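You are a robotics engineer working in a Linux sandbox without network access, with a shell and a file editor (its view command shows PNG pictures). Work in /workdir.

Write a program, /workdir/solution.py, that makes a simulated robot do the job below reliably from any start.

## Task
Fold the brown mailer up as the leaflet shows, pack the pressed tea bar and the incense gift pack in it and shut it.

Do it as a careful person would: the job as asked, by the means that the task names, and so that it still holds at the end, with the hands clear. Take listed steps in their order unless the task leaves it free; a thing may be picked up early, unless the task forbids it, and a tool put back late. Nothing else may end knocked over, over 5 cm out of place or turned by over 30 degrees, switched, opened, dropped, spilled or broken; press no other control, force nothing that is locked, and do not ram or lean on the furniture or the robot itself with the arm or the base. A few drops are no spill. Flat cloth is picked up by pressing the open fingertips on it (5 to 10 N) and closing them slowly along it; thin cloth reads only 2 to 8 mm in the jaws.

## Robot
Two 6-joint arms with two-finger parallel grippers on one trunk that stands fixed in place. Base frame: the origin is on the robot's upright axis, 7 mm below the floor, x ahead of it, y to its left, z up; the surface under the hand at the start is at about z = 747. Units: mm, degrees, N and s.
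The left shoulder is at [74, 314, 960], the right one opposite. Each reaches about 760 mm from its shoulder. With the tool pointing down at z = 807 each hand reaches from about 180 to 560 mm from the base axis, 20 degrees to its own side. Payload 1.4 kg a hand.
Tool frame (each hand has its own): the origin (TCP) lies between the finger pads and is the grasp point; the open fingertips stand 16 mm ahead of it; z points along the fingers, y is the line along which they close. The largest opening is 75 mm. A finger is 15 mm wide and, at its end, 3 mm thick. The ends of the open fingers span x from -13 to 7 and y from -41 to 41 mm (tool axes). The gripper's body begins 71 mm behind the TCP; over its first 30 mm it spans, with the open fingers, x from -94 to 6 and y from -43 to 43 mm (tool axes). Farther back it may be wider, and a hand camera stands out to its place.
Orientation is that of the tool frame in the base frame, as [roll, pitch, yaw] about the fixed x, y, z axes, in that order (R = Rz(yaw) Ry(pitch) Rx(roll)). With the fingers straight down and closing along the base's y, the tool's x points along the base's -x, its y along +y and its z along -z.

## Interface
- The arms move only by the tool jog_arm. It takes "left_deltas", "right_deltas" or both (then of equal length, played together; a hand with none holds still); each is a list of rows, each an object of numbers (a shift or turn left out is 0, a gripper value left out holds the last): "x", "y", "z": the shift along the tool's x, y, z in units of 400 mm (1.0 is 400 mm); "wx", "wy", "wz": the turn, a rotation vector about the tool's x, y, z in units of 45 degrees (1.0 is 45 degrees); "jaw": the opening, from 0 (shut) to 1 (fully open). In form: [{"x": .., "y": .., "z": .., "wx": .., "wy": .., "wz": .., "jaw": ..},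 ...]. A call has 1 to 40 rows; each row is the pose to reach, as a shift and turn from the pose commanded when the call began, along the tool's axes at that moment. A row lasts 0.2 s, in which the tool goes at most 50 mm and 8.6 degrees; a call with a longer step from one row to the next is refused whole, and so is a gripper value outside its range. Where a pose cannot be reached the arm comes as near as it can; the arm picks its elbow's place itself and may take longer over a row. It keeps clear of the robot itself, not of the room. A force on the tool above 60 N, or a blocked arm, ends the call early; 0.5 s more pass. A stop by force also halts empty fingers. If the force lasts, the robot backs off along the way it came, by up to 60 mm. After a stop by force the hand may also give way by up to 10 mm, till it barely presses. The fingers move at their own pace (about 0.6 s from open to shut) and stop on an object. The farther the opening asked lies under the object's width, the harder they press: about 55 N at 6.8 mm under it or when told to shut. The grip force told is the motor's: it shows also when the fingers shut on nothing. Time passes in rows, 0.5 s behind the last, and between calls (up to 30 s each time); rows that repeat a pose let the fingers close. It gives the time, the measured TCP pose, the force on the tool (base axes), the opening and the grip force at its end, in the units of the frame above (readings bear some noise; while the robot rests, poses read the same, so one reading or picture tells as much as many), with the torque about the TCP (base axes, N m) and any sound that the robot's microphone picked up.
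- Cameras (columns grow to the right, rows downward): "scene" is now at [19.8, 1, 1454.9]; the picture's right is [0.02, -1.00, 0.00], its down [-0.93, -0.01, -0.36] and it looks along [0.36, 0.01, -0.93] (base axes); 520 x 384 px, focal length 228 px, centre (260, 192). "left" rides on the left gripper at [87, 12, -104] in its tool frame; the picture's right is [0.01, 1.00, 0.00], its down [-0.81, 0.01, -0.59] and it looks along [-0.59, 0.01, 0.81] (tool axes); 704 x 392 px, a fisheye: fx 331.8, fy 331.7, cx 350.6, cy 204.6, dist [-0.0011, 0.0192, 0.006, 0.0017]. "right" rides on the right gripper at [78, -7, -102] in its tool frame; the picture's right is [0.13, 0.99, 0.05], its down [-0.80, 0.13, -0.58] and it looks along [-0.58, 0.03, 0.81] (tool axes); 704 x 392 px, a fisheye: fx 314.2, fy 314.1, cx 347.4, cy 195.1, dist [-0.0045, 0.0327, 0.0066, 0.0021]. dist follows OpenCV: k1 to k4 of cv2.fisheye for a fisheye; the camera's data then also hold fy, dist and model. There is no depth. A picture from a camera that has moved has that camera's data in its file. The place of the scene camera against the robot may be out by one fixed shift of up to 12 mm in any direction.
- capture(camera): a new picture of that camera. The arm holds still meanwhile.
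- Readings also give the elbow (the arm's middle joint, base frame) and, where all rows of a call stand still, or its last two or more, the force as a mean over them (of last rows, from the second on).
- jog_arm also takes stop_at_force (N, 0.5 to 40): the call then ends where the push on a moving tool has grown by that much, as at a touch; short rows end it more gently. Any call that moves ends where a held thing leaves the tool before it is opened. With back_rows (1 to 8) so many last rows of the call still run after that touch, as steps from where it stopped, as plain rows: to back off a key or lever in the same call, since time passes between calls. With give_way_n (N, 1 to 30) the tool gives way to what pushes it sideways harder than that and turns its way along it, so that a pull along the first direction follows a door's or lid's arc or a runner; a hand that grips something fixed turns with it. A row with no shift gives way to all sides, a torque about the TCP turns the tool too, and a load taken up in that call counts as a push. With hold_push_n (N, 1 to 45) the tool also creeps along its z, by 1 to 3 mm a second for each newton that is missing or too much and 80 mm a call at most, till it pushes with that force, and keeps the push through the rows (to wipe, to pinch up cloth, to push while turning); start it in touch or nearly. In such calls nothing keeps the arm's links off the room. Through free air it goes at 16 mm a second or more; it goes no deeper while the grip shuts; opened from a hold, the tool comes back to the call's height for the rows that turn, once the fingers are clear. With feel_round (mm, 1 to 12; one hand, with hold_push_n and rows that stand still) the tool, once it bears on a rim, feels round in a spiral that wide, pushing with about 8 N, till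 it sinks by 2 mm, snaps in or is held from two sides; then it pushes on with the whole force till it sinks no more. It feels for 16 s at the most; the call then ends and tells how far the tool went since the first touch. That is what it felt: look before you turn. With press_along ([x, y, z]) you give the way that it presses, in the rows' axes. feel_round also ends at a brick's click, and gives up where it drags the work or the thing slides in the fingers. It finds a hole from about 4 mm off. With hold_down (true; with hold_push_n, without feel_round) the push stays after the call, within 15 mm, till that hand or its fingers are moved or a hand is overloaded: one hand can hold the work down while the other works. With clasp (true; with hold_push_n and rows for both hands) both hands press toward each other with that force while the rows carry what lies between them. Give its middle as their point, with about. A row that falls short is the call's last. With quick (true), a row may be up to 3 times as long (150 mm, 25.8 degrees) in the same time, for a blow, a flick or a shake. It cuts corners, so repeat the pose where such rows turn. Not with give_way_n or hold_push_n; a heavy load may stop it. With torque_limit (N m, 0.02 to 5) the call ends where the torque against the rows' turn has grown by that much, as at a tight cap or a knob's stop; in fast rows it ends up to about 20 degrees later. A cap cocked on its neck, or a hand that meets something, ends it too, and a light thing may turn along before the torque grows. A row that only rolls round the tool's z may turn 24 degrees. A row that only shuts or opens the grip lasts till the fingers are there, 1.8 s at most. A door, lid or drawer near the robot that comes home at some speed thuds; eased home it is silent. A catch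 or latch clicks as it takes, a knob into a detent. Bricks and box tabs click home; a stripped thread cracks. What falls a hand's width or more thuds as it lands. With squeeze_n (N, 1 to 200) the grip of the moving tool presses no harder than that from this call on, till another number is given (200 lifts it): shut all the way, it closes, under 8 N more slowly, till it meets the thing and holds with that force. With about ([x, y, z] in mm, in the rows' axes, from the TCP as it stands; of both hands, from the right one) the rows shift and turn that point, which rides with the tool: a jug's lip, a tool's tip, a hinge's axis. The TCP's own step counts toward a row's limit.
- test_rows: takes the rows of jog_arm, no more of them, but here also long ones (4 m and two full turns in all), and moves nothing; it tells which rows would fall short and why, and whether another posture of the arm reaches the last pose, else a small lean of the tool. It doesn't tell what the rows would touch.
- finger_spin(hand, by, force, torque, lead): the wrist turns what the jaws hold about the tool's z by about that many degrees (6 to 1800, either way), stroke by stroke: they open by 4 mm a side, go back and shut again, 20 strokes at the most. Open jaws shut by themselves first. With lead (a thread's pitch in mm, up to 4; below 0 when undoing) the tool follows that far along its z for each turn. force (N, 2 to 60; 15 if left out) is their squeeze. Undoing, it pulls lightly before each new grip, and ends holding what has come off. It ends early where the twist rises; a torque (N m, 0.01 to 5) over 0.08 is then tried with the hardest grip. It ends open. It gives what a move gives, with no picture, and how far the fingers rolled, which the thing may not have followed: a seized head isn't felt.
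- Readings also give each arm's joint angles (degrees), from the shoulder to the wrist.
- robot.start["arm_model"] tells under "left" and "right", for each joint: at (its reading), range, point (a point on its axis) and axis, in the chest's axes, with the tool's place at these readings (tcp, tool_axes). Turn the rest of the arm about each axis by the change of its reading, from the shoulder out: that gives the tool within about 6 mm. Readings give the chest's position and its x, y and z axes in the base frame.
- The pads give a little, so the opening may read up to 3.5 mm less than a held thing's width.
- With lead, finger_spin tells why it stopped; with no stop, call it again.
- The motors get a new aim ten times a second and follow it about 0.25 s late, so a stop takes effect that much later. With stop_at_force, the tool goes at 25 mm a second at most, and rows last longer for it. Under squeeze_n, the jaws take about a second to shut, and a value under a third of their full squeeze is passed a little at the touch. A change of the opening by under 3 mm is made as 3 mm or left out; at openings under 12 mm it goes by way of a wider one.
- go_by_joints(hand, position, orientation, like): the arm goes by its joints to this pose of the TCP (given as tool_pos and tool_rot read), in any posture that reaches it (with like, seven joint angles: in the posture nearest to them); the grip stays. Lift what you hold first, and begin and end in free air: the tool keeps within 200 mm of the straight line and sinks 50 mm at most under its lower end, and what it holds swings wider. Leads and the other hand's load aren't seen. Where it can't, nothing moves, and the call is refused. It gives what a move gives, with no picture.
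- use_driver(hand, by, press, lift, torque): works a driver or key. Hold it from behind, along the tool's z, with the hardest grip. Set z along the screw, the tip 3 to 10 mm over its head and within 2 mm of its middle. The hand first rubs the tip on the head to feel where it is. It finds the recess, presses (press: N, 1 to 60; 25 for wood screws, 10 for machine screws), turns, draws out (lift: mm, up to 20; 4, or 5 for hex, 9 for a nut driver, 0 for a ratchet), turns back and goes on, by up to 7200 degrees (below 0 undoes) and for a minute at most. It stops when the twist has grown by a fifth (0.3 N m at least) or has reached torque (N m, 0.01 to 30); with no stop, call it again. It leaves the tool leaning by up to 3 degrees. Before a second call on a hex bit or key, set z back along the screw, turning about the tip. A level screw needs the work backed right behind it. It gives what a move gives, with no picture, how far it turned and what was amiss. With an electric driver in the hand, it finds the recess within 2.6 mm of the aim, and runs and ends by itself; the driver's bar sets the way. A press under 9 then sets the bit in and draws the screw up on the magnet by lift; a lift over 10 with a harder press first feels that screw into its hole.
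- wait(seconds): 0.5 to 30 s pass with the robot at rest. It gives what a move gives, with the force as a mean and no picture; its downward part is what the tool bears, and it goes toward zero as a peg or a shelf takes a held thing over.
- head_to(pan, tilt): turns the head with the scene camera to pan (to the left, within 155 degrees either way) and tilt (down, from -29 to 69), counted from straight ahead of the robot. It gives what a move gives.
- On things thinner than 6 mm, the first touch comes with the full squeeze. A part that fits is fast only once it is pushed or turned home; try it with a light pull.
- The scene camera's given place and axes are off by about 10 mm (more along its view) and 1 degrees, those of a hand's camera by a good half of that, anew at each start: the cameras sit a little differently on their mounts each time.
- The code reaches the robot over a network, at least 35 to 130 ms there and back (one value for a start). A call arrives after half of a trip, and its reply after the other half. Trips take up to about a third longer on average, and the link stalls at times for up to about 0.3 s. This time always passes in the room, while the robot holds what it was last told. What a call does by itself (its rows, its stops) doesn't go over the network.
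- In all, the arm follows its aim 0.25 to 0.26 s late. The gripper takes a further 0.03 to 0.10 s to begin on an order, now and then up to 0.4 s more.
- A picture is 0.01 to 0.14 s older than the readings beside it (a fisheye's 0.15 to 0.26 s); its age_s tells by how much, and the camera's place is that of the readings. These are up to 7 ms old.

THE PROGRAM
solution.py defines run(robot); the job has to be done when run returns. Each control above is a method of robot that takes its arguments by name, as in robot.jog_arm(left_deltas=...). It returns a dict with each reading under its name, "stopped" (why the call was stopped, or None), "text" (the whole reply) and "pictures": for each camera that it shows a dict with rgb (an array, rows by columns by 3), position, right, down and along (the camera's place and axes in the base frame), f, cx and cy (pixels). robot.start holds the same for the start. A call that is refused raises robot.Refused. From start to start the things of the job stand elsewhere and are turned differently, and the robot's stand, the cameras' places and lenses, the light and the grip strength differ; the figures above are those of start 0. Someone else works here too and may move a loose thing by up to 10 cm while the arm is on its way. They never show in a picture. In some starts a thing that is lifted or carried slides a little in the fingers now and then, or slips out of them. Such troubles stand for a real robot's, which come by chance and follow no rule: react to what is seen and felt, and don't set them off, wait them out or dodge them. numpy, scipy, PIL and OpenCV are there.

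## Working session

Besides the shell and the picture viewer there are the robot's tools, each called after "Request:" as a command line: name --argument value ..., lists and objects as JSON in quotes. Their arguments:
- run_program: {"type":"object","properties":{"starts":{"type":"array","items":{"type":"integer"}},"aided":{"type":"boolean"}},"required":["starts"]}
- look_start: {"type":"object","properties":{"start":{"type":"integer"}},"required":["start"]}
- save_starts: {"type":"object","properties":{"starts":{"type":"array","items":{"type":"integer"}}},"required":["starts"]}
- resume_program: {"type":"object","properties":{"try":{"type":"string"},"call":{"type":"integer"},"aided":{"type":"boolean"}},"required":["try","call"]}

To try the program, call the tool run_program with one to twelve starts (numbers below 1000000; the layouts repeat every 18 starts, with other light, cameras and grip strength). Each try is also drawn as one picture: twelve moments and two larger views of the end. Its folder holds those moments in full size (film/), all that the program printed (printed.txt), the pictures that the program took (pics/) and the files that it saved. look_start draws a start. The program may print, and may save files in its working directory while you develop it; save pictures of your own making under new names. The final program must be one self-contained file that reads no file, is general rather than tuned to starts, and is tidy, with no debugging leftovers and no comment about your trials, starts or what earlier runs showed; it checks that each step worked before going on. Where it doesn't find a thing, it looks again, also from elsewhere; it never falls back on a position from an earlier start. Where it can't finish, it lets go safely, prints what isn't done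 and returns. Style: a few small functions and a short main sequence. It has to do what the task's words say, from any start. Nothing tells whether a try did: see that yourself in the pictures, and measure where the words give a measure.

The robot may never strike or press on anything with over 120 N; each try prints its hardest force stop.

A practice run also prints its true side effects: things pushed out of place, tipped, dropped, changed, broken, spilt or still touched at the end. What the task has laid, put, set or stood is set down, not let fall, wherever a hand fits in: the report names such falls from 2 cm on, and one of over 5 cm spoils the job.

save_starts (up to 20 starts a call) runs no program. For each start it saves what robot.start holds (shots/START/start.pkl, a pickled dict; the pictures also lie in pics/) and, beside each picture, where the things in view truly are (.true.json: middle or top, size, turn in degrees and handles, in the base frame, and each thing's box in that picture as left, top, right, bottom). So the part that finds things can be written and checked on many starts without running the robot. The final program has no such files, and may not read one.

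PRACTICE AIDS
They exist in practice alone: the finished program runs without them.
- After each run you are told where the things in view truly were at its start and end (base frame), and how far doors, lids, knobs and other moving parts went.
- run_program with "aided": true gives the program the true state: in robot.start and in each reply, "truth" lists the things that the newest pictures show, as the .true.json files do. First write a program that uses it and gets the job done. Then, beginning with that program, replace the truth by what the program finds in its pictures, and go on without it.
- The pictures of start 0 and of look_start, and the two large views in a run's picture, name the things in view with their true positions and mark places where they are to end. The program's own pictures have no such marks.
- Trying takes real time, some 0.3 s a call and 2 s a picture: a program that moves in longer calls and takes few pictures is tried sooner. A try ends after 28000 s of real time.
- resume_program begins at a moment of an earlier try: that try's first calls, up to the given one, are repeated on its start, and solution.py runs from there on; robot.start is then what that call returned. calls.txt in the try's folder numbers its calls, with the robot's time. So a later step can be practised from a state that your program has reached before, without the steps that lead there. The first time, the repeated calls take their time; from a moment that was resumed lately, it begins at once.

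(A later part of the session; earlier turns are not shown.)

```bash
cd /workdir && cat src/6_moves.py
```

```text
# ---------------------------------------------------------------- handling card

TRIES = 4
AWAY = -90  # the mailer's yaw with its lid away from the robot
NIP, PIN = 15.0, 45.0  # the light squeeze that lifts a flap by its edge, and the press beside it
SETTLE = 15.0  # seconds in which a crease that is held takes its set


class Hinge:
    """A crease that lies on the table, and hand poses in the plane in which its flap swings."""

    def __init__(self, box, panel, along=0.0, camera=None, forward=0.0):
        _, crease, way, outline = PANELS[panel]
        self.box, self.way = box, vec(*way, 0)
        self.spindle = np.cross(self.way, Z)
        self.point = vec(*crease, BOARD / 2) + along * abs(self.spindle)
        self.length = ((vec(*outline) - crease) @ way).max()
        camera = self.spindle * np.sign(self.spindle @ box.near) if camera is None else camera
        self.upright = rot(forward * np.cross(Z, camera)) @ axes(-Z, camera)

    def turn(self, angle):
        return rot(angle * self.spindle)

    def tip(self, out, up, lean, gap=0.0, inward=0.0):
        """The outer fingertip so far out from the crease, with the hand leaning outward."""
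        return self.box.hand(self.point + out * self.way + up * Z, self.turn(-lean) @ self.upright,
                             gap, -inward * self.way, self.way)

    def behind(self, angle, radius, force=0.0, lean=48.0):
        """Shut fingertips pushing on the flap's outer face."""
        turn = self.turn(angle)
        return self.box.hand(self.point + turn @ (radius * self.way - BOARD * Z),
                             self.turn(-lean) @ self.upright, push=force * turn @ Z)

    def spanning(self, tilt=0.0, gap=75.0, back=5.0, up=0.0, press=0.0, edge=(0, 0)):
        """One fingertip pressing behind the crease, the other pushing the edge in and up."""
        point = self.point - back * self.way + (BOARD / 2 + up) * Z
        pose = self.box.hand(point, self.turn(tilt - 3.5) @ self.upright, gap, -press * Z, -self.way)
        turn = self.box.axes @ self.turn(tilt)
        return pose.pushing(turn @ (edge[1] * Z - edge[0] * self.way), self.box.at(*point) + gap * turn @ self.way)

    def nipping(self):
        return self.spanning(0, self.length + 10, 8, press=PIN - 4, edge=(2, -4))


def nip_and_tilt(cell, arm, hinge, most):
    """Bend a flat flap up a little: span it, nip it lightly by its edge and tilt the hand.

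    The edge stays on the outer fingertip only while the inner one presses too hard to slide.
    """
    span, wide, back = hinge.spanning, hinge.length, 8
    cell.move({arm: [span(back=67 - wide, up=up) for up in (12, -1)]}, speed=10)
    cell.move({arm: [span(back=67 - wide, press=26, edge=(0, -4)), hinge.nipping()]}, speed=2)
    cell.grip(arm, 0, NIP)
    for tilt, rest in ((8, 0), (15, 5), (most, 30), (most / 2, 0)):
        if arm.read.gap > wide - 12:
            back = arm.read.gap + 1 - wide
            pose = span(tilt, wide + back, back, press=np.interp(tilt, (14, 30), (PIN, 32)),
                        edge=(2.5, min(tilt / 7, 3)))
            cell.move({arm: pose.but(gap=0)}, turn=1.2, rest=rest)
    cell.move({arm: span(most / 2, wide + back + 6, back, press=20)}, speed=5, squeeze_n=200)
    cell.move({arm: [span(most / 2, wide + back + 6, back, up) for up in (0, 6)]}, speed=6)
    cell.move({arm: [span(back=67 - wide, up=up) for up in (15, 75)]}, speed=15, rest=1)


def pry(cell, arm, panel, along, camera, enough):
    """Pry a flap up in strokes; each finds a better hold on the edge than the last, and goes farther."""
    cell.approach({arm: Hinge(cell.box, panel, along, camera).spanning(back=10, up=75)})
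    for _ in range(6):
        hinge, before = Hinge(cell.box, panel, along, camera), max(cell.box.angle[panel], 0)
        if before > enough or room(cell, arm, hinge.nipping()) < -2:
            break
        most = min(18 + 2 * before, 30 + np.clip(arm.margin(hinge.spanning(32)), -6, 2))
        nip_and_tilt(cell, arm, hinge, most)
        cell.glance(arm, {panel: before + most / 3})


def leaning(box, way, lean, forward=0.0):
    """Tool axes with the camera toward the robot and the hand leaning one way and forward."""
    return rot(lean * np.cross(Z, way)) @ rot(forward * np.cross(Z, box.near)) @ axes(-Z, box.near)


def hold(cell, arm, point, tool, force=22.0, coming=80 * Z):
    """Press the card to the table with shut fingertips."""
    box = cell.box
    cell.approach({arm: box.hand(point + coming, tool)})
    cell.move({arm: [box.hand(point + 12 * Z, tool), box.hand(point - Z, tool)]}, speed=12)
    cell.move({arm: box.hand(point, tool, push=-force * Z)})


def let_go(cell, *arms):
    """Stop pressing, lift the hands a little and draw them back, but not toward the robot."""
    def path(pose):
        back = np.maximum(10 * Z - 100 * pose.R[:, 2], (0, -100, 0))
        return [pose, pose.but(15 * Z), pose.but(back)]
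    cell.move({arm: path(arm.aim.but(push=np.zeros(6))) for arm in arms}, speed=15)


def carry(cell, yaw, slack=1.0):
    """Slide the mailer by its front wall to its place for work at this yaw, with new grasps as needed."""
    def grasp(box, along, side, gap=0, up=2):
        slant = 0.42 * gap * cosd(box.angle['front'])
        return box.hand(vec(along, -55 - slant, 18 + up), axes(-Z, side * X), gap)

    def reach(arm, along, side):
        for count, box in enumerate(stages):
            over_lid = box.angle['back'] > 20 and unit(arm.shoulder - box.origin) @ box.axes[:, 1] > -0.2
            if over_lid or room(cell, arm, grasp(box, along, side, 60)) < 4:
                return count - abs(along) / 100
        return len(stages) - abs(along) / 100

    middle, near = (cell.work_place, 20) if yaw == AWAY else (cell.turning_place, 32)
    for _ in range(7):
        box = cell.box
        turned, away = abs(wrap(yaw - box.angle['base'])), norm(box.placed(middle, yaw).origin - box.origin)
        if turned < 7 * slack and away < near * slack:
            return
        stages = way_to(box, cell.turning_place, middle, yaw)
        arm, *where = max(itertools.product(cell.arms, (-70, -25, 25, 70), (1, -1)), key=lambda o: reach(*o))
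        stages = stages[:math.ceil(reach(arm, *where))]
        say('carry', arm.name, where, len(stages))  #DEV
        if len(stages) < 2:
            break
        with cell.mishaps():
            cell.park(cell.other(arm))
            cell.approach({arm: grasp(box, *where, 70, 65)})
            cell.move({arm: [grasp(box, *where, 70, 0), grasp(box, *where, 0, 0)]}, speed=8, rest=3)
            if arm.read.gap > 1:
                cell.move({arm: [grasp(stage, *where) for stage in stages]}, speed=12, turn=4)
                box = cell.box = stages[-1]
            cell.move({arm: [grasp(box, *where, *end) for end in ((0, 0), (60, 0), (60, 65))]}, speed=10)
        cell.look()
    raise Trouble('the mailer cannot be brought to the work place')


def way_to(box, turning_place, middle, yaw):
    """The mailer at stages of its way; it makes any large turn at the turning place."""
    start, turn = box.at(*MIDDLE)[:2], wrap(yaw - box.angle['base'])
    corners = [(*start, yaw - turn), (*middle, yaw)]
    if abs(turn) > 20:
        corners[1:1] = (*turning_place, yaw - turn), (*turning_place, yaw)
    stages = [box]
    for a, b in zip(vec(*corners), corners[1:]):
        count = 2 + int(abs((b - a) / (40, 40, 8)).max())
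        stages += [box.placed(stage, stage[2]) for stage in np.linspace(a, b, count)[1:]]
    return stages


def as_told(arm, pose):
    return arm.nominal(arm.motors(arm.links(pose), 0, pose.push)).but(gap=pose.gap)


def room(cell, arm, *poses):
    """How much the poses leave to the joints' limits, the table, the leaflet and the robot's cross beam,
    and to the lag behind its command at which a pressing arm counts as blocked."""
    orders = [as_told(arm, pose) for pose in poses]
    real, told = (np.vstack([part for pose in each for part in hand_parts(pose)[2:]]) for each in (poses, orders))
    lag = max(max(norm(order.p - pose.p) / 8, *abs(arm.solve(order) - arm.links(pose)))
              for order, pose in zip(orders, poses))
    return min(arm.margin(*poses), real[:, 2].min() - cell.box.origin[2] - 8, 2 * (28 - lag),
               min(cell.off_leaflet(arm, pose) for pose in poses) - 4,
               np.maximum(told[:, 0] - 180, abs(told[:, 1]) - 450).min())


def extents(arm, *poses):
    """How far each piece of the arm extends in many directions, as it stands and as it is told."""
    ways = unit(block(*[range(-2, 3)] * 3))
    return np.array([(part @ ways.T).max(0) for pose in poses for each in (pose, as_told(arm, pose))
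                     for part in hand_parts(each) + arm_parts(arm, each)[1:]])


def gap_between(one, other):
    return -(one[:, None] + other[:, ::-1]).min(2).max()


def front_options(cell, box):
    """The ways to work on the flat front wall, each with the room that it leaves."""
    for arm, along, side in itertools.product(cell.arms, (-30, 30, -75, 75), (1, -1)):
        hinge = Hinge(box, 'front', along, side * X)
        yield room(cell, arm, hinge.nipping(), hinge.spanning(28)), arm, hinge


def shove(cell):
    """Push the flat blank by an edge, so that its front wall comes within reach and turns sideways."""
    box = cell.box

    def stroke(point, way, distance):
        arm = cell.left if box.at(*point)[1] > 0 else cell.right
        tool = axes(-Z, box.axes.T @ vec(-0.3, arm.side, 0))
        stages = (-18, 60, 0), (-18, 0, 0), (-15, 0, 5), (distance - 5, 0, 5), (distance - 8, 2, 0), (distance - 8, 80, 0)
        return arm, *(box.hand(point + on * way + up * Z, tool, push=force * (way / 2 - Z)) for on, up, force in stages)

    def worth(point, way, distance):
        lever = np.cross(Z, point - 30 * Y) / 150
        shift = np.linalg.solve(np.eye(3) + np.outer(lever, lever), distance * way)
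        after = box.placed(box.at(*MIDDLE + shift), box.angle['base'] + math.degrees(lever @ shift / 150))
        space = min(max(option[0] for option in front_options(cell, after)), 18)
        on_leaflet = np.mean(at_place(cell.table.to_leaflet, after.outline()) < 6)
        awkward = max(3 - room(cell, *stroke(point, way, distance)), 0)
        return space - abs(wrap(after.angle['base'], 180)) / 4 - 300 * on_leaflet - 10 * awkward - distance / 15
    edges = [(vec(side * u, v, 0), vec(side * way[0], way[1], 0)) for side in (1, -1)
             for u, v, way in ((190, 51, -Y), (190, -51, Y), (224, 30, -X), (224, -30, -X), (137, 178, -X))]
    best = max([(*edge, distance) for edge in edges for distance in (35, 65, 95)], key=lambda option: worth(*option))
    arm, first, *path = stroke(*best)
    say('shove', arm.name, *best, worth(*best))  #DEV
    cell.park(cell.other(arm))
    cell.approach({arm: first})
    cell.move({arm: path}, speed=8)


def pry_front(cell):
    """Bring the front wall within reach, and pry it up."""
    for _ in range(TRIES):
        space, arm, hinge = max(front_options(cell, cell.box), key=lambda option: min(option[0], 20))
        if space > 4:
            break
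        shove(cell)
        cell.look()
    else:
        raise Trouble('the front wall is out of reach')
    say('pry', arm.name, hinge.point, hinge.upright[:, 0], space)  #DEV
    cell.park(cell.other(arm))
    pry(cell, arm, 'front', hinge.point[0], hinge.upright[:, 0], 18)


def push_and_hold(cell):
    """The best pair of ways for one hand to push the front wall and the other to hold the base behind it."""
    box, pushes, holds = cell.box, [], {arm: [] for arm in cell.arms}
    for (_, arm, hinge), lean in itertools.product(front_options(cell, box), (0, 8)):
        poses = hinge.tip(66, 75, lean / 2, 75), hinge.tip(62, 0, lean, 72), hinge.tip(-10, 36, lean, 35, 5.5)
        pushes.append((min(room(cell, arm, *poses), 8) + lean / 8, extents(arm, *poses), arm, hinge, lean))
    for arm, u, way, lean, camera in itertools.product(
            cell.arms, range(-60, 61, 20), (X, X + Y, Y, Y - X, -X), (45, 30), (X, -X, -Y)):
        point, tool = vec(u, 32, BOARD), rot(lean * np.cross(Z, unit(way))) @ axes(-Z, camera)
        pose = box.hand(point, tool, push=-26 * Z)
        space = min(room(cell, arm, pose, box.hand(point + 80 * Z, tool)), 8)
        holds[arm].append((space, extents(arm, pose), point, tool))

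    def worth(push, hold):
        return push[0] + hold[0] + min(gap_between(push[1], hold[1]), 20) / 2 - abs(push[3].point - hold[2])[0] / 20
    pairs = [(push, hold) for push in pushes for hold in holds[cell.other(push[2])] if min(push[0], hold[0]) > -5]
    if not pairs:
        raise Trouble('there is no room for both hands')
    push, hold = max(pairs, key=lambda pair: worth(*pair))
    say('push', push[2].name, push[3].point[0], round(push[3].upright[0, 0]), push[4], round(push[0]), 'hold', hold[2][0], hold[3][:, 2], hold[3][:, 0], float(hold[0]), 'gap', round(gap_between(push[1], hold[1])))  #DEV
    return *push[2:], *hold[2:]


def raise_front(cell):
    """Push the front wall upright while the other hand holds the base."""
    arm, hinge, lean, point, tool = push_and_hold(cell)
    low = 4 - lean / 3
    hold(cell, cell.other(arm), point, tool, 26)
    cell.approach({arm: hinge.tip(66, 75, lean / 2, 75)})
    cell.move({arm: hinge.tip(66, low, lean / 2, 75)}, speed=10)
    cell.move({arm: [hinge.tip(out, up, lean, gap, force) for out, up, gap, force in
                     ((52, low, 66, 4), (44, 14, 45, 4.5), (28, 24, 35, 4), (3, 33, 35, 4.5), (-10, 36, 35, 5.5))]}, speed=5)
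    cell.wait(SETTLE)
    cell.move({arm: [hinge.tip(45, up, lean / 2, 60) for up in (35, 90)]}, speed=10)
    cell.withdraw([arm])
    let_go(cell, cell.other(arm))


def sideways_arm(cell, way):
    """The arm on the side to which one of the mailer's directions points."""
    return cell.left if cell.box.axes[1] @ way > 0 else cell.right


def overfold_front(cell):
    """Fold the front wall far past upright, so that it springs back to standing."""
    hinge = Hinge(cell.box, 'front', 25 * cell.box.near[0])
    arm = sideways_arm(cell, hinge.way)
    hold(cell, cell.other(arm), vec(hinge.point[0], 30, BOARD), leaning(cell.box, Y, 50))
    cell.approach({arm: hinge.tip(75, 70, 55)})
    cell.move({arm: [hinge.tip(70, 28, 55), hinge.behind(50, 42, 0, 55)]}, speed=12)
    cell.follow([{arm: hinge.behind(angle, 46, angle / 22, 55)} for angle in (90, 115, 138)], speed=8)
    cell.wait(SETTLE)
    cell.move({arm: [hinge.behind(110, 46, 3, 55), hinge.behind(80, 46, 0, 55), hinge.tip(90, 80, 55)]}, speed=10)
    let_go(cell, cell.other(arm))


def raise_back(cell):
    """Lift the lid by its tuck flap and push the back wall up after it."""
    arm, along = sideways_arm(cell, Y), 25 * cell.box.near[0]
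    if cell.box.angle['back'] < 10:
        pry(cell, arm, 'tuck', along, None, 7)
    box, hinge = cell.box, Hinge(cell.box, 'back', along)
    hold(cell, cell.other(arm), vec(hinge.point[0], -8, BOARD), leaning(box, -Y, 28))
    cell.approach({arm: hinge.tip(228, 70, 48)})
    cell.move({arm: [hinge.tip(224, 2, 48), hinge.tip(205, 2, 48)]}, speed=8)
    cell.move({arm: [hinge.behind(*stage) for stage in (
        (15, 202, 0, 52), (30, 195, 1, 70), (40, 150, 1, 72), (50, 110, 2, 72), (70, 52, 3, 66),
        (90, 46, 4, 66), (116, 46, 6, 66))]}, speed=12)
    cell.wait(SETTLE)
    cell.move({arm: [hinge.behind(90, 46, 3, 66), hinge.behind(50, 50, 0, 68)]}, speed=12)
    let_go(cell, cell.other(arm))


def overfold_back(cell):
    """Press the back wall far over, against a hand on the front wall."""
    front, back = (Hinge(cell.box, wall, 25 * cell.box.near[0]) for wall in ('front', 'back'))
    arm = sideways_arm(cell, back.way)
    cell.move({cell.other(arm): [front.tip(40, 85, 50), front.tip(40, 50, 60)]})
    cell.check()

    def pressing(back_angle, radius, front_angle, force):
        return {arm: back.behind(back_angle, radius, force, 66),
                cell.other(arm): front.behind(front_angle, radius + 6, force, 64)}
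    for stage in ((60, 44, 80, 0), (78, 40, 100, 2.5), (90, 37, 114, 4.5)):
        cell.move(pressing(*stage), speed=6)
    cell.follow([pressing(*stage) for stage in ((105, 36, 125, 6), (120, 36, 133, 7), (136, 36, 138, 8))], speed=6)
    cell.wait(SETTLE)
    for stage in ((110, 35, 110, 4), (80, 34, 80, 0), (45, 47, 45, 0)):
        cell.move(pressing(*stage), speed=8)


def fold_ear(cell, name, side):
    box, arm, ear = cell.box, cell.arm_on(side), (name, side)
    end = 1 if name == 'back ear' else -1

    def behind(angle, height, radius=38, off=0):
        folded = box.folded({ear: angle})
        tool = leaning(box, side * X, 45, np.interp(angle, (0, 100), (14, 30) if end > 0 else (0, 12)))
        point, inner = (folded.on(ear, side * (95 + radius), end * (54 + height), z) for z in (0, 1))
        reach = abs((inner - point) @ tool) @ (6, 2.5, 0) + off
        return box.hand(point - reach * (inner - point), tool, push=(inner - point) * angle / 60 * (off == 0))
    rest = box.angle[ear]
    cell.approach({arm: behind(rest, 58, 85, 22)})
    cell.move({arm: behind(rest, 26, off=22)}, speed=12)
    for stage in ((30, 26), (60, 26), (90, 22), (115, 16), (135, 10)):
        cell.move({arm: behind(*stage)}, speed=8)
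    cell.wait(SETTLE)
    cell.move({arm: [behind(110, 8), behind(80, 7, off=3), behind(90, 35, 45, 70)]}, speed=10)
    cell.box = box.folded({ear: 86})


def level_tool(side):
    """Tool axes, from one side of the mailer, in which the fingers' long edges lie level."""
    return axes(vec(-side * sind(47), 0, -cosd(47)), Z)


def across(box, side, v, z, gap, press=0.0):
    pose = box.hand(vec(side * 78, v, z + 3), level_tool(side), gap)
    return pose.pushing(-press * Z, box.at(side * 95, v, z))


def press_ears(cell, side):
    """Hold the front and back walls upright, and the mailer down, with a finger across each ear."""
    box, arm = cell.box, cell.arm_on(side)

    def on_ears(share, up=0.0, press=0.0):
        folded = box.folded({wall: box.angle[wall] + share * (90 - box.angle[wall]) for wall in ('front', 'back')})
        front, back = (folded.on((ear, side), side * 133, v) for ear, v in (('front ear', -102.4), ('back ear', 102.4)))
        return across(box, side, (front[1] + back[1]) / 2 + 1, max(front[2], back[2]) + up,
                      back[1] - front[1] - 3, press)
    cell.approach({arm: on_ears(0, 40).but(box.axes @ X * side * 90)})
    cell.move({arm: [on_ears(0, 30), on_ears(0, 8)]}, speed=15)
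    cell.follow([{arm: on_ears(share, 0, press)} for share, press in ((0, 3), (0.45, 8), (0.9, 14))], speed=3)


def press_home(cell, side):
    """Press on a rolled side wall: its tabs go into their slots, and the mailer is held."""
    box, arm = cell.box, cell.arm_on(side)
    cell.approach({arm: across(box, side, -18, 100, 40).but(box.axes @ X * side * 90)})
    cell.move({arm: [across(box, side, -18, z, 40) for z in (85, 72)]}, speed=15)
    cell.move({arm: [across(box, side, -18, 63, 40, press) for press in (3, 20)]}, speed=3)


def raise_side(cell, side):
    """Hold the tray by its front wall and push a side flap upright.

    To let the fingertips under a flap that lies flat, the tray is tipped.
    """
    box, arm, helper = cell.box, cell.arm_on(side), cell.arm_on(-side)
    hinge = Hinge(box, ('outer', side), -10, forward=15)

    def grasp(gap, up=0.0, tip=0.0, press=0.0):
        turn, pivot = rot(-side * tip * Y), vec(-98 * side, 0, 0)
        point = box.on('front', -28 * side, -84) + up * Z
        return box.hand(pivot + turn @ (point - pivot), turn @ rot(5 * X) @ axes(-Z, -side * X), gap, -press * Z)
    cell.approach({helper: grasp(50, 60), arm: hinge.tip(138, 50, 48)})
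    cell.move({helper: [grasp(50), grasp(0)], arm: hinge.tip(136, 3, 48)}, speed=10, rest=3)
    cell.check()
    cell.move({helper: grasp(0, 5, 5)}, turn=2)
    cell.move({arm: hinge.tip(108, 3, 48)}, speed=8)
    cell.move({helper: [grasp(0), grasp(0, press=15)]}, speed=10, turn=2)
    stages = (15, 108, 1, 52), (35, 98, 1.5, 60), (55, 88, 2, 60), (75, 60, 3, 55), (96, 52, 4, 48)
    cell.move({arm: [hinge.behind(*stage) for stage in stages]}, speed=12)
    cell.wait(SETTLE / 2)
    cell.move({arm: [hinge.behind(60, 55, 1, 60), hinge.behind(30, 90, 0, 60)]}, speed=12)
    cell.move({helper: [grasp(0), grasp(50), grasp(50, 125)]}, speed=12)


def astride(box, side, inner, outer, push=(0, 0)):
    """One fingertip on either side of a side wall, each at its (u, z); the inner one pushes."""
    out, down = np.subtract(outer, inner) * (1, -1)
    return box.hand(vec(side * inner[0], -8, inner[1]), leaning(box, side * X, atan2d(down, out), 30),
                    math.hypot(out, down), (side * push[0], 0, push[1]), -side * X)


def bend_side(cell, side):
    """Push a raised side flap on over the ears.

    A push close above the wall's first crease bends that one before the second.
    """
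    box, arm = cell.box, cell.arm_on(side)
    hinge = Hinge(box, ('outer', side), -10, forward=15)
    if box.angle['top', side] + box.angle['inner', side] > 50:
        path = [astride(box, side, (u - 48, z), (u, 42)) for u, z in ((230, 95), (160, 95), (114, 88))]
        cell.move({arm: path}, speed=12)
    else:
        cell.move({arm: [hinge.behind(55, 88, 0, 60), hinge.behind(80, 83, 2, 48)]}, speed=12)
        for stage in (((103, 83), (129, 60), (-3, -1)), ((94, 82), (120, 59), (-6, -4)),
                      ((85, 76), (113, 51), (-5, -7))):
            cell.move({arm: astride(box, side, *stage)}, speed=4)
    cell.move({arm: astride(box, side, (82, 62), (110, 40), (-2, -10))}, speed=4)
    cell.wait(SETTLE / 2)


def roll_side(cell, side):
    """Bend the inner wall down, and pinch the two walls together.

    The hand rocks outward as it pinches, which lifts the tabs over the floor.
    """
    box, arm = cell.box, cell.arm_on(side)

    def pinching(lean, z):
        return box.hand(vec(side * 93, -8, z), leaning(box, side * X, lean, 30))
    for stage in (((58, 62), (102, 38)), ((56, 46), (101, 32)),
                  ((62, 28), (101, 24)), ((72, 19), (101, 19)), ((76, 17), (101, 17))):
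        cell.move({arm: astride(box, side, *stage)}, speed=6)
    for _ in range(3):
        cell.move({arm: pinching(12, 22)}, speed=2, turn=2, rest=3)
        cell.move({arm: pinching(0, 20)}, turn=3)
        if 6.5 < arm.read.gap < 10.5:
            return
    raise Trouble('the side wall is not rolled in')


def sink_tabs(cell, side):
    """Rock the pinch inward: the inner fingertip draws the inner wall down, and its tabs into their slots."""
    box, arm, squeeze = cell.box, cell.arm_on(side), 32.0
    low, high = vec(side * 90, -4, 25), vec(side * 100, -24, 60)
    outward = squeeze * side * box.axes @ X

    def rocked(lean, slack=0.0):
        tool = leaning(box, side * X, -lean, 30)
        return box.hand(low, tool, abs((high - low) @ tool[:, 1]) + slack, finger=-side * X)
    for lean in (4, 10, 16, 22):
        pose = rocked(lean).pushing(outward - 12 * Z, box.at(*low)).pushing(-outward, box.at(*high))
        cell.move({arm: pose.but(gap=0)}, turn=1.5, squeeze_n=squeeze)
    snap(cell, 's')  #DEV
    cell.wait(5)
    cell.move({arm: rocked(18, 10).but(-4 * unit(outward))}, speed=2, squeeze_n=200)
    cell.move({arm: [astride(box, side, (u, z), (u + 42, z)) for u, z in ((75, 35), (75, 115), (160, 115))]}, speed=10)


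def fold_wing(cell, side):
    """Push a wing round with one finger, and pinch it toward the lid, which the other finger backs."""
    box, arm, wing = cell.box, cell.arm_on(side), ('wing', side)

    def behind(angle, lid, height, radius=37, off=0):
        point, inner = (box.folded({wing: angle, 'lid': lid}).on(wing, side * (87 + radius), 113 + height, z - off)
                        for z in (0, 1))
        push = (inner - point) * (1, angle < 90, 1) * (1 + angle / 50) * (off == 0)
        point = point + vec(4 * side, 3 * (angle < 90), 0)
        return box.hand(point, level_tool(side), max(57 - point[1], 20), push, finger=-Y)
    rest = box.angle[wing], box.angle['lid']
    cell.approach({arm: behind(*rest, 42, 75, 16)})
    cell.move({arm: behind(*rest, 42, off=16)}, speed=12)
    for stage in ((25, 12, 42), (50, 12, 44), (75, 8, 50), (100, 2, 58), (120, 0, 60), (144 + rest[0] / 10, 0, 60)):
        cell.move({arm: behind(*stage)}, speed=6)
    cell.wait(SETTLE)
    snap(cell, 's', arm.name[0])  #DEV
    cell.move({arm: [behind(110, 0, 60), behind(85, 0, 60, off=3), behind(85, 0, 60, off=70)]}, speed=10)


def hold_ledge(cell):
    """Hold the tray down by the top of its left wall, clear of the lid's way."""
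    hold(cell, cell.left, vec(-95, -10, 62), leaning(cell.box, -X, 42), 20, vec(-45, 0, 60))


def fold_tuck(cell):
    """Take the tuck flap by its faces and bend it forward."""
    box, arm = cell.box, cell.right

    def holding(tuck, lid, gap=0, radius=18):
        point = box.folded({'tuck': tuck, 'lid': lid}).on('tuck', 20, 217.6 + radius)
        return box.hand(point, rot((tuck + lid) * X) @ rot(12 * Y) @ axes(-Z, X), gap)
    rest = box.angle['tuck'] + 15, box.angle['lid']
    hold_ledge(cell)
    cell.approach({arm: holding(70, 0, 70, 90)})
    cell.move({arm: [holding(*rest, 70, 70), holding(*rest, 70)]}, speed=12)
    cell.grip(arm, 0)
    for stage in ((50, -5), (75, -10), (98, -14)):
        cell.move({arm: holding(*stage)}, turn=3)
    cell.wait(SETTLE)
    cell.move({arm: [holding(60, -3), holding(60, -3, 50, 20), holding(60, -3, 50, 80)]}, speed=12, turn=4)
    let_go(cell, cell.left)


def shut_lid(cell):
    """Bend the tuck flap under, take it and the lid between the fingers, swing them in, and press.

    The flap is bent no farther than it must be to pass the front wall: its spring keeps the lid shut.
    """
    box, arm, along = cell.box, cell.right, -15
    hinge = box.on('lid', along, 113)

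    def fork(point, finger, lean, gap, inward, onward):
        radial, tool = unit(hinge - point), rot(lean * X) @ rot(22 * Y) @ axes(-Z, X)
        return {arm: box.hand(point - 2 * tool[:, 2], tool, gap,
                              inward * radial + onward * np.cross(radial, X), finger * Y)}

    def on_tuck(tuck, lid, lean, gap, inward=0.0, onward=0.0, radius=36, off=0.0):
        point = box.folded({'tuck': tuck, 'lid': lid}).on('tuck', along, 217.6 + radius, -off)
        return fork(point, -1, lean, gap, inward, onward)

    def on_both(tuck, lid):
        lean = max(min(lid - 25, 32), upright)
        return on_tuck(tuck, lid, lean, 37.5 / cosd(lid - lean), 3.5, 3.2)

    def on_lid(lid, lean, gap, onward):
        return fork(box.folded({'lid': lid}).on('lid', along, 183, 0), 1, lean, gap, 0, onward)
    tuck, lid = box.angle['tuck'], box.angle['lid']
    upright, swing = max(lid - 22, 0), []
    hold_ledge(cell)
    if lid < 66:
        above = on_tuck(tuck, lid, 10 + upright, 50, radius=38, off=30)
        cell.approach({arm: above[arm].but(box.axes @ vec(0, -50, 10))})
        for stage in (above, on_tuck(tuck, lid, 8 + upright, 50, radius=40)):
            cell.move(stage, speed=12)
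        cell.move(on_tuck(75, upright + 12, upright + 4, 50, 2.5, 0.5, 35), speed=5)
        cell.move(on_tuck(95, upright + 15, upright, 50, 4.5, 0.6, 32), speed=5)
        swing = [on_both(108, angle) for angle in np.linspace(upright + 18, 50, 4)] + [on_both(113, 56), on_both(113, 67)]
    else:
        cell.approach({arm: on_lid(lid, 20, 50, 0)[arm].but(50 * Z)})
    cell.follow(swing + [on_lid(74, 20, 50, 3), on_lid(82, 0, 56, 3)], 22, speed=5, turn=3)
    snap(cell, 's', 'r')  #DEV
    cell.move(on_lid(90, -5, 56, 13), speed=5, turn=3)
    cell.wait(2 * SETTLE)
    let_go(cell, arm)
    let_go(cell, cell.left)
```

```bash
cd /workdir && cat src/7_goods.py src/8_job.py; cat tmp/ed.py; cat dev/full.py dev/hooks.py
```

```text
# ---------------------------------------------------------------- handling the cartons

GENTLY = 12.0  # the squeeze on a carton


def see_good(cell, name):
    """Find a carton with the head, or else with the hands' cameras from several places."""
    cell.park()
    good = find_good(cell.view(), name, cell.box.origin[2])
    for x, y, camera in ((300, 400, -X), (360, 400, -Y), (400, 200, -X), (340, 250, Y)):
        if good:
            break
        flips = {arm: vec(1, arm.side, 1) for arm in cell.arms}
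        cell.swing({arm: Pose(flip * (x, y, CLEAR - 40), axes(-Z, flip * camera)) for arm, flip in flips.items()}, rest=1)
        seen = [find_good(cell.view(arm), name, cell.box.origin[2]) for arm in (None, *cell.arms)]
        good = max(filter(None, seen), key=lambda each: each.length * each.width, default=None)
    if not good:
        raise Trouble(f'the {name} is not in sight')
    return good


def taking(good, lean):
    """The open hand astride a carton, with its camera toward the carton's way."""
    tool = rot(lean * np.cross(Z, good.way)) @ axes(-Z, good.way)
    return Pose(good.middle + (7 + abs(lean) / 15) * Z, tool)


def viewing(good, lean):
    pose = taking(good, lean)
    return pose.but(pose.R @ vec(35, 0, -80))


def best_grasp(cell, good, arms):
    """The arm, the carton's way round and the hand's lean for taking it."""
    def worth(arm, good, lean):
        space = min(room(cell, arm, taking(good, lean)), room(cell, arm, viewing(good, lean)) + 7, 8)
        return space - abs(lean) / 8 + arm.side * good.middle[1] / 100 - good.way[0] / 2
    return max(itertools.product(arms, (good, replace(good, way=-good.way)), (0, 15, -15, 30, -30)),
               key=lambda option: worth(*option))


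def see_again(cell, arm, name, before):
    good = find_good(cell.view(arm), name, before.middle[2])
    say('   closer', good)  #DEV
    if not good:
        raise Trouble(f'the {name} is not where it was')
    return replace(good, way=good.way * np.sign(good.way @ before.way))


def draw_near(cell, arm, good):
    """Rake a carton that lies crosswise out of reach toward the robot."""
    across = np.cross(Z, good.way)
    inward = across * np.sign(across @ (arm.shoulder - good.middle))
    pose = taking(replace(good, way=inward), 38).but(gap=40)
    cell.swing({arm: pose.but(70 * Z)})
    cell.move({arm: [pose.but(by * inward + up * Z) for by, up in ((-56, 35), (-56, 0), (50, 0), (42, 60))]}, speed=10)


def pick(cell, name):
    """Take a carton by its sides and lift it a little. Gives the arm and the lean of its hand."""
    arm, good, lean = best_grasp(cell, see_good(cell, name), cell.arms)
    if arm.margin(taking(good, lean)) < 0 and norm((good.middle - arm.shoulder)[:2]) > 400:
        draw_near(cell, arm, good)
        arm, good, lean = best_grasp(cell, see_good(cell, name), cell.arms)
    for _ in range(4):
        say('pick', name, arm.name, good, lean, room(cell, arm, taking(good, lean)))  #DEV
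        cell.swing({arm: viewing(good, lean)}, rest=2)
        before, good = good, see_again(cell, arm, name, good)
        if norm(good.middle - before.middle) < 12 and good.way @ before.way > cosd(12):
            break
        arm, good, lean = best_grasp(cell, good, [arm])
    else:
        raise Trouble(f'the {name} cannot be made out')
    cell.move({arm: [taking(good, lean).but(30 * Z), taking(good, lean)]}, speed=10)
    cell.grip(arm, 0, GENTLY)
    still_held(arm, name)
    held = see_again(cell, arm, name, good)
    if abs((held.middle - good.middle) @ good.way - (held.length - good.length) / 2) > 16:
        raise Trouble(f'the {name} is not held by its middle')
    cell.move({arm: arm.aim.but(22 * Z)}, speed=10)
    return arm, lean


def still_held(arm, name):
    say('   gap', arm.read.gap)  #DEV
    if not 25 < arm.read.gap < 60:
        raise Trouble(f'the {name} is not in the hand')


def set_down(cell, arm, name, path):
    """Lower a carton along a path, open the fingers a little and go back the same way."""
    still_held(arm, name)
    cell.move({arm: [pose.but(gap=0) for pose in path]}, speed=10)
    still_held(arm, name)
    gap = arm.read.gap + 8
    cell.move({arm: arm.aim.but(Z, gap=gap)}, speed=30, rest=4)
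    cell.move({arm: [pose.but(gap=gap) for pose in path[-2::-1]]}, speed=12, squeeze_n=200)


def put_aside(cell, name, arm, lean, busy):
    """Lay a carton where it is out of the way and easy to take again."""
    table, other = cell.table, find_good(cell.view(), TEA if name == INCENSE else INCENSE, cell.box.origin[2])
    needs = [(table.to_edge, 80), (table.to_leaflet, 130), (busy, 135), (2 * GROUND[..., 0], 2 * 336)]
    if other:
        needs.append((norm(GROUND - other.middle[:2]), 150))
    place = table.place_near((390, 410 * arm.side), *needs)
    poses = [taking(Good(vec(*place, cell.box.origin[2]), rot(turn * Z) @ -X, 0, 0), lean) for turn in (0, 45, -45, 90, -90)]
    pose = max(poses, key=lambda each: min(room(cell, arm, each, each.but(50 * Z)), 6))
    say('aside', pose.p, pose.R[:, 0])  #DEV
    cell.swing({arm: pose.but(25 * Z, gap=0)})
    set_down(cell, arm, name, [pose.but(25 * Z), pose.but(-Z)])


def lay_in(cell, name, arm):
    """Lay a carton along the tray: the tea against the back wall, the incense in front of it."""
    box, width = cell.box, arm.read.gap
    forward, path = ((12, ((-8, 98), (0, 50), (34 - width / 2, 12))) if name == TEA else
                     (-2, ((-24, 90), (-24, 60), (-3.5 - width / 2, 9))))

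    def at(v, z, aside=-15):
        return box.hand(vec(-arm.side * aside, v, z), rot(forward * X) @ axes(-Z, -arm.side * X))
    cell.swing({arm: at(path[0][0], 35, 210)})
    for aside in (200, 110, -15):
        still_held(arm, name)
        cell.move({arm: at(*path[0], aside)}, speed=20)
        cell.check()
    set_down(cell, arm, name, [at(*point) for point in path])
    if name == TEA:
        shift = ((16 - width, 80), (22 - width, 11), (51 - width, 11), (16 - width, 85))
        cell.move({arm: [at(*point) for point in shift]}, speed=8)
    cell.move({arm: arm.aim.but(box.axes @ vec(-200 * arm.side, -20, 20))})


# ---------------------------------------------------------------- the job

def get_ready(cell):
    """Find the blank, calibrate on it, and choose where to turn it and where to work on it."""
    cell.note(cell.robot.head_to(pan=0, tilt=HEAD_TILT))
    cell.park()
    cell.find_blank()
    cell.survey(FIRST_LOOKS + MORE_LOOKS)
    table = cell.table = Table(cell.view(), cell.box)
    central, off_beam = (-abs(GROUND[..., 1]), -24), (2 * GROUND[..., 0], 2 * 384)
    for_wrists = cv2.erode(table.to_leaflet, np.ones((300 // CELL, 1))), 200
    cell.turning_place = table.place_near((385, 0), central, (table.to_edge, 125), (table.to_leaflet, RADIUS + 20))
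    cell.work_place = table.place_near((396, 0), central, (table.to_edge, 85), off_beam, for_wrists) + (MIDDLE[1], 0)
    say('places', cell.turning_place, cell.work_place)  #DEV


def make_room(cell):
    """Move the cartons aside if they lie where the blank or the hands will pass."""
    box, sideways = cell.box, cell.box.placed(cell.turning_place, 180 * round(cell.box.angle['base'] / 180))
    busy = footprint(*way_to(box, cell.turning_place, cell.turning_place, sideways.angle['base']),
                     *way_to(sideways, cell.turning_place, cell.work_place, AWAY))
    for name in (TEA, INCENSE):
        for _ in range(TRIES):
            if at_place(busy, see_good(cell, name).middle) > 110:
                break
            with cell.mishaps():
                put_aside(cell, name, *pick(cell, name), busy)
    cell.park()
    cell.look()


def fold(cell, move, expected, yaw=None, slack=12):
    """Make a move until the creases are seen to stand about as expected."""
    for attempt in range(TRIES + 1):
        if all(cell.box.angle[name] > angle - slack - 3 * max(attempt - 1, 0) for name, angle in expected.items()):
            return
        if attempt == TRIES:
            raise Trouble('the card does not stay folded')
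        if yaw is not None:
            carry(cell, yaw)
        with cell.mishaps():
            move(cell)
        cell.look(expected)


def fold_front_and_back(cell):
    sideways = 180 * round(cell.box.angle['base'] / 180)
    fold(cell, pry_front, {'front': 27})
    fold(cell, raise_front, {'front': 62}, slack=16)
    mark(cell, 'front')  #DEV
    fold(cell, overfold_front, {'front': 82}, sideways)
    mark(cell, 'side')  #DEV
    fold(cell, raise_back, {'back': 60}, sideways, slack=16)
    fold(cell, overfold_back, {'front': 86, 'back': 79}, sideways, slack=7)
    mark(cell, 'back')  #DEV


def fold_ears(cell, sides=(1, -1)):
    def move(cell):
        hold(cell, cell.arm_on(-side), vec(-35 * side, -24, BOARD), leaning(cell.box, -side * X, 20, 12))
        for name in ('back ear', 'front ear'):
            if cell.box.angle[name, side] < 78:
                fold_ear(cell, name, side)
        let_go(cell, cell.arm_on(-side))
    for side in sides:
        fold(cell, move, {('back ear', side): 86, ('front ear', side): 86}, AWAY)


def rolled(side):
    return dict.fromkeys([('outer', side), ('top', side), ('inner', side), 'front', 'back'], 90)


def close_side(cell, side):
    """Roll a raised side flap in and press it home, while the other hand holds the other side."""
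    box, arm, holder = cell.box, cell.arm_on(side), cell.arm_on(-side)
    first = box.angle['outer', -side] < 82
    cell.approach({arm: Hinge(box, ('outer', side), -10, forward=15).behind(22, 115, 0, 60)})
    (press_ears if first else press_home)(cell, -side)
    cell.glance(arm, {'front': 87, 'back': 84})
    if box.angle['outer', side] < 82:
        bend_side(cell, side)
        if first:
            cell.move({holder: holder.aim.but(-Z, gap=26)}, speed=2)
        roll_side(cell, side)
        sink_tabs(cell, side)
        cell.box = cell.box.folded(rolled(side))
    press_home(cell, side)
    let_go(cell, arm, holder)


def close_sides(cell):
    mark(cell, 'ears')  #DEV
    for side in (1, -1):
        for _ in range(TRIES):
            if cell.box.angle['outer', side] < 20:
                fold_ears(cell, [side])
            fold(cell, lambda cell: raise_side(cell, side), {('outer', side): 52}, AWAY, slack=20)
            carry(cell, AWAY)
            clicks = cell.clicks
            with cell.mishaps():
                close_side(cell, side)
            cell.look(rolled(side))
            if cell.clicks > clicks and cell.box.angle['outer', side] > 82:
                break
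        else:
            raise Trouble('the tabs of a side wall do not go into their slots')
        mark(cell, 'side%d' % side)  #DEV


def pack(cell, name):
    for _ in range(TRIES + 2):
        carry(cell, AWAY, slack=1.5)
        with cell.mishaps():
            arm, lean = pick(cell, name)
            if lean:
                put_aside(cell, name, arm, lean, footprint(cell.box))
                continue
            lay_in(cell, name, arm)
        cell.look()
        place = (see_good(cell, name).middle - cell.box.origin) @ cell.box.axes
        say('packed at', place)  #DEV
        if abs(place[0]) < 60 and abs(place[1]) < 45:
            mark(cell, name[:3])  #DEV
            return
    raise Trouble(f'the {name} is not in the mailer')


def fold_wings_and_tuck(cell):
    def wing(cell):
        press_home(cell, -side)
        fold_wing(cell, side)
        let_go(cell, cell.arm_on(-side))
    for side in (1, -1):
        fold(cell, wing, {('wing', side): 89}, AWAY, slack=4.5)
    mark(cell, 'wings')  #DEV
    fold(cell, fold_tuck, {'tuck': 54}, AWAY, slack=20)
    mark(cell, 'tuck')  #DEV


def shut(cell):
    def move(cell):
        if cell.box.angle['lid'] < 35:
            fold_wings_and_tuck(cell)
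            carry(cell, AWAY, slack=2)
        shut_lid(cell)
    fold(cell, move, {'lid': 91, 'tuck': 88}, slack=6)


STEPS = (
    ('find the blank', get_ready),
    ('make room for it', make_room),
    ('fold up the front and back walls', fold_front_and_back),
    ('fold in the ears', fold_ears),
    ('roll the side walls over them', close_sides),
    (f'pack the {TEA}', lambda cell: pack(cell, TEA)),
    (f'pack the {INCENSE}', lambda cell: pack(cell, INCENSE)),
    ('fold the wings and the tuck flap', fold_wings_and_tuck),
    ('shut the lid', shut),
)


def run(robot):
    cell = Cell(robot)
    for done, (_, step) in enumerate(STEPS):
        try:
            step(cell)
        except (Trouble, robot.Refused) as trouble:
            print(f'Stopped: {trouble}. Not done:', '; '.join(name for name, _ in STEPS[done:]))
            cell.back_off()
            break
    with cell.mishaps():
        cell.park()
V='src/4_vision.py'; C='src/5_cell.py'; M='src/6_moves.py'; G='src/7_goods.py'; J='src/8_job.py'; A='src/2_arm.py'; B='src/3_mailer.py'; H='dev/hooks.py'
def sub(f,a,b,n=1):
    s=open(f).read(); assert s.count(a)>=1,(f,a)
    if n==1: assert s.count(a)==1,(f,a,s.count(a))
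    open(f,'w').write(s.replace(a,b))
def between(f,a,b,new):
    s=open(f).read(); i=s.index(a); j=s.index(b,i+1) if b else len(s)
    open(f,'w').write(s[:i]+new+s[j:])
def trial(c):
    steps(c); c.park(); c.wait(20); snap(c,'s')
# ---------------------------------------------------------------- DEV HOOKS
import pickle, base64, zlib, traceback, time, builtins, sys, types
np.set_printoptions(precision=1, suppress=True, linewidth=200)
_out = open('out.txt', 'w')
_all = open('all.txt', 'w')
def say(*a, loud=True):
    for f in (_out, _all)[not loud:]: f.write(' '.join('%.1f' % x if isinstance(x, float) else str(x) for x in a) + '\n'); f.flush()
TN = {'front wall': 'front', 'back wall': 'back', 'lid': 'lid', 'tuck flap': 'tuck'}
for _s, _k in (('left', -1), ('right', 1)):
    for _a, _b in (('front ear', 'front ear'), ('back ear', 'back ear'), ('outer wall', 'outer'), ('wall top', 'top'), ('inner wall', 'inner'), ('lid wing', 'wing')): TN[_s + ' ' + _a] = (_b, _k)
def sn(n): return {'front': 'F', 'back': 'B', 'lid': 'Lid', 'tuck': 'Tk', 'base': 'yaw'}[n] if isinstance(n, str) else 'LR'[n[1] > 0] + ''.join(w[0] for w in n[0].split())
def angs(a): return ' '.join('%s=%.0f' % (sn(n), a[n]) for n in NAMES if n in a and abs(a[n]) > 1.5)
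class Spy:
    def __init__(s, robot):
        s.r = robot; s.n = 0; s.start = robot.start; s.Refused = robot.Refused; s.T = {}; s.A = {}; s.pics = []; s.c = None; s.verbose = 0; s.shown = {}; s.take(robot.start)
    def take(s, r):
        new = {}
        for t in r.get('truth', []):
            s.T[t['name']] = t
            if 'now' in t: new[TN[t['name'][13:]]] = t['now']
        m = s.T.get('brown mailer')
        for wall, end in (('front', -1), ('back', 1)):
            for t in r.get('truth', []):
                if wall not in new and t['name'].endswith(wall + ' ear') and m and m['tilt'] < 1:
                    ax = np.array(t['axis']) @ rot(m['yaw'] * Z); ax = ax * (1 if ax[2] > 0 else -1)
                    if ax[2] > .2: new[wall] = atan2d(ax[2], end * ax[1])
        s.A |= new
        m = s.T.get('brown mailer')
        if m: new['M'] = (int(m['centre'][0]), int(m['centre'][1]), int(m['centre'][2]), int(m['yaw']), m['tilt'])
        for k, n in (('T', TEA), ('I', INCENSE)):
            if n in s.T: t = s.T[n]; new[k] = (*map(round, t['centre']), round(t['yaw']), t.get('tilt'))
        ch = {k: v for k, v in new.items() if (v != s.shown.get(k) if k in ('M', 'T', 'I') else abs(v - s.shown.get(k, 0)) > .7)}
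        s.shown |= ch
        return ' '.join('%s%s' % (k, v) if k in ('M', 'T', 'I') else ('%s=%.1f' if k[0] in ('top', 'inner') else '%s=%.0f') % (sn(k), v) for k, v in ch.items())
    def __getattr__(s, name):
        def call(**kw):
            r = getattr(s.r, name)(**kw); s.n += 1; tr = s.take(r)
            if name == 'capture': s.pics.append((s.n, kw['camera'], r['pictures'][kw['camera']]))
            ex = [l for l in r['text'].split('\n') if not l.startswith(('left_', 'right_', 'left joints', 'right joints', 'chest', 'head', 'clock', 'stops so'))] if name != 'capture' else []
            if ex or name != 'capture' or tr:
                o = []
                if s.c and s.c.box and name == 'jog_arm':
                    s.c.note(r); b = s.c.box
                    for a in s.c.arms:
                        if a.name + '_deltas' in kw: o.append('%s%s F%s g%.1f/%.0f' % (a.name[0], (a.pose.p - b.origin) @ b.axes, (np.array(r[a.name + '_force']) @ b.axes).round().astype(int), a.read.gap, r[a.name+'_gripper_force']))
                say(s.n, *o, '|', tr, *ex, loud=bool(ex or s.verbose))
            return r
        return call
FITS = []
_fit = fit
def fit(mailer, views, doubt, *a):
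    before = (mailer.origin.copy(), dict(mailer.angle)); vs = [(v.lens, v.eye, v.axes, v.pivot, v.doubt, np.packbits(v.hidden), v.raw) for v in views]
    r = _fit(mailer, views, doubt, *a)
    FITS.append(dict(n=SPY.n, before=before, after=(mailer.origin.copy(), dict(mailer.angle)), views=vs, poses=[(v.eye, v.axes) for v in views], doubt=doubt, args=a, truth=dict(SPY.A), T=SPY.T.get('brown mailer'), result=r))
    return r
_vi = View.__init__
def _init(s, p): _vi(s, p); s.raw = p['rgb']
View.__init__ = _init
def pack_state(c):
    P = lambda p: None if p is None else (p.p, p.R, p.gap, p.push)
    d = {k: v for k, v in c.__dict__.items() if k not in ('robot', 'left', 'right', 'arms', 'reply', 'box', 'surveys', 'table')}
    return dict(d=d, table=c.table and (c.table.to_edge.clip(0,250).astype(np.uint8), (c.table.to_leaflet/2).clip(0,250).astype(np.uint8), c.table.outline), box=c.box and (c.box.origin, c.box.angle), surveys=[(p, [(a.name, q, w, P(s)) for a, q, w, s in S]) for p, S in c.surveys], A=SPY.A, T=SPY.T,
                arms=[(a.errors, a.way, a.mount, P(a.aim), P(a.command), a.adrift) for a in c.arms], n=SPY.n)
def mark(c, name):
    c.wait(0.5); say('MARK', name, SPY.n); pickle.dump(pack_state(c), open(f'state_{name}.pkl', 'wb'))
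def restore(c):
    s = pickle.loads(zlib.decompress(base64.b64decode(STATE))); c.__dict__ |= s['d']; SPY.n += s['n']; SPY.A = s['A'] | SPY.A; SPY.T = s['T'] | SPY.T
    c.head = (*c.head, None)[:3]
    c.box = Mailer(s['box'][0], 0); c.box.angle = s['box'][1]
    if s.get('table'): c.table = Table.__new__(Table); c.table.to_edge, c.table.to_leaflet, c.table.outline = s['table'][0].astype(np.float32), 2 * s['table'][1].astype(np.float32), s['table'][2]
    c.surveys = [(p, [(getattr(c, a), q, w, Pose(*x)) for a, q, w, x in S]) for p, S in s['surveys']]
    for a, (e, w, m, aim, cmd, ad) in zip(c.arms, s['arms']): a.errors, a.way, a.mount, a.aim, a.command, a.adrift = e, w, m, Pose(*aim), Pose(*cmd), ad
def snap(c, *cams):
    for k in cams: c.robot.capture(camera={'s': 'scene', 'l': 'left', 'r': 'right'}[k]); say('  pic', len(SPY.pics) - 1, k, loud=False)
def run(robot):
    global SPY
    SPY = Spy(robot); c = SPY.c = Cell(SPY)
    try:
        if STATE: restore(c)
        trial(c)
    except Exception: say(traceback.format_exc())
    finally:
        say('END', SPY.n, '| true', angs(SPY.A)); pickle.dump((SPY.pics, FITS, LOOKS), open('log.pkl', 'wb'))
def report(c):
    m = SPY.T.get('brown mailer'); b = c.box
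    if not m: return say('  look', SPY.n, 'pics', len(SPY.pics) - 3, b.quality, b.origin[:2], angs(b.angle))
    d = {n: b.angle[n] - SPY.A[n] for n in SPY.A if abs(b.angle[n] - SPY.A[n]) > 4}
    new = {n: a for n, a in SPY.A.items() if abs(a - LAST.get(n, 0)) > 1.5}; LAST.update(new)
    say('  look', SPY.n, 'pics', len(SPY.pics) - 3, b.quality, b.origin[:2], '%.0f' % b.angle['base'], 'err', b.origin[:2] - m['centre'][:2], '%.1f' % wrap(b.angle['base'] - m['yaw']), angs(d), '| true', angs(new))
LAST = {}; LOOKS = []
_look = Cell.look
def look(c, expected=()):
    v, SPY.verbose = SPY.verbose, 0
    try: _look(c, expected); report(c)
    finally: SPY.verbose = v
Cell.look = look
_est = estimate
def estimate(views, mailer, expected, turns):
    rec = dict(n=SPY.n, before=(mailer.origin.copy(), dict(mailer.angle)), expected=expected, turns=turns, views=[(v.lens, v.eye, v.axes, v.pivot, v.doubt, np.packbits(v.hidden), v.raw, np.packbits(v.on_table)) for v in views], truth=dict(SPY.A), T=SPY.T.get('brown mailer'))
    r = _est(views, mailer, expected, turns); rec['after'] = r and (r.origin.copy(), dict(r.angle)); LOOKS.append(rec)
    if not r: say('  NO ESTIMATE', SPY.n, len(SPY.pics) - 3)
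    return r
_miss = missing
def missing(view, mailer):
    r = _miss(view, mailer)
    if r > 250 and sys._getframe(1).f_code.co_name == 'check': say('  MISSING', SPY.n, round(r), 'pic', len(SPY.pics) - 1)
    return r
LOUD = set()
def _wrap(name):
    f = globals()[name]
    def g(c, *a, **k):
        if name in LOUD or name in TOP: say('>', name, *[getattr(x, 'name', x) for x in a if isinstance(x, (int, str, Arm))], '@%d' % SPY.n)
        v = SPY.verbose; SPY.verbose = v or name in LOUD
        try: return f(c, *a, **k)
        finally: SPY.verbose = v
    globals()[name] = g
TOP = 'sink_tabs raise_side raise_front overfold_front raise_back overfold_back fold_ear bend_side roll_side press_ears press_home lay_in put_aside draw_near fold_wing fold_tuck shut_lid'.split()
for _n in TOP + ['pry', 'nip_and_tilt', 'hold', 'carry']: _wrap(_n)
def steps(c, a=0, b=99):
    for name, step in STEPS[a:b]:
        say('==', name, 't', c.reply['clock']); step(c)
        if name == 'find the blank':
            m = SPY.T.get('brown mailer'); say('cal', m and c.box.origin - m['centre'], [len(s) for _, s in c.surveys], np.sqrt((c.misses[22:].reshape(-1, 6) ** 2).mean(0))); mark(c, 'cal')
        if name == 'make room for it': mark(c, 'room')
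```

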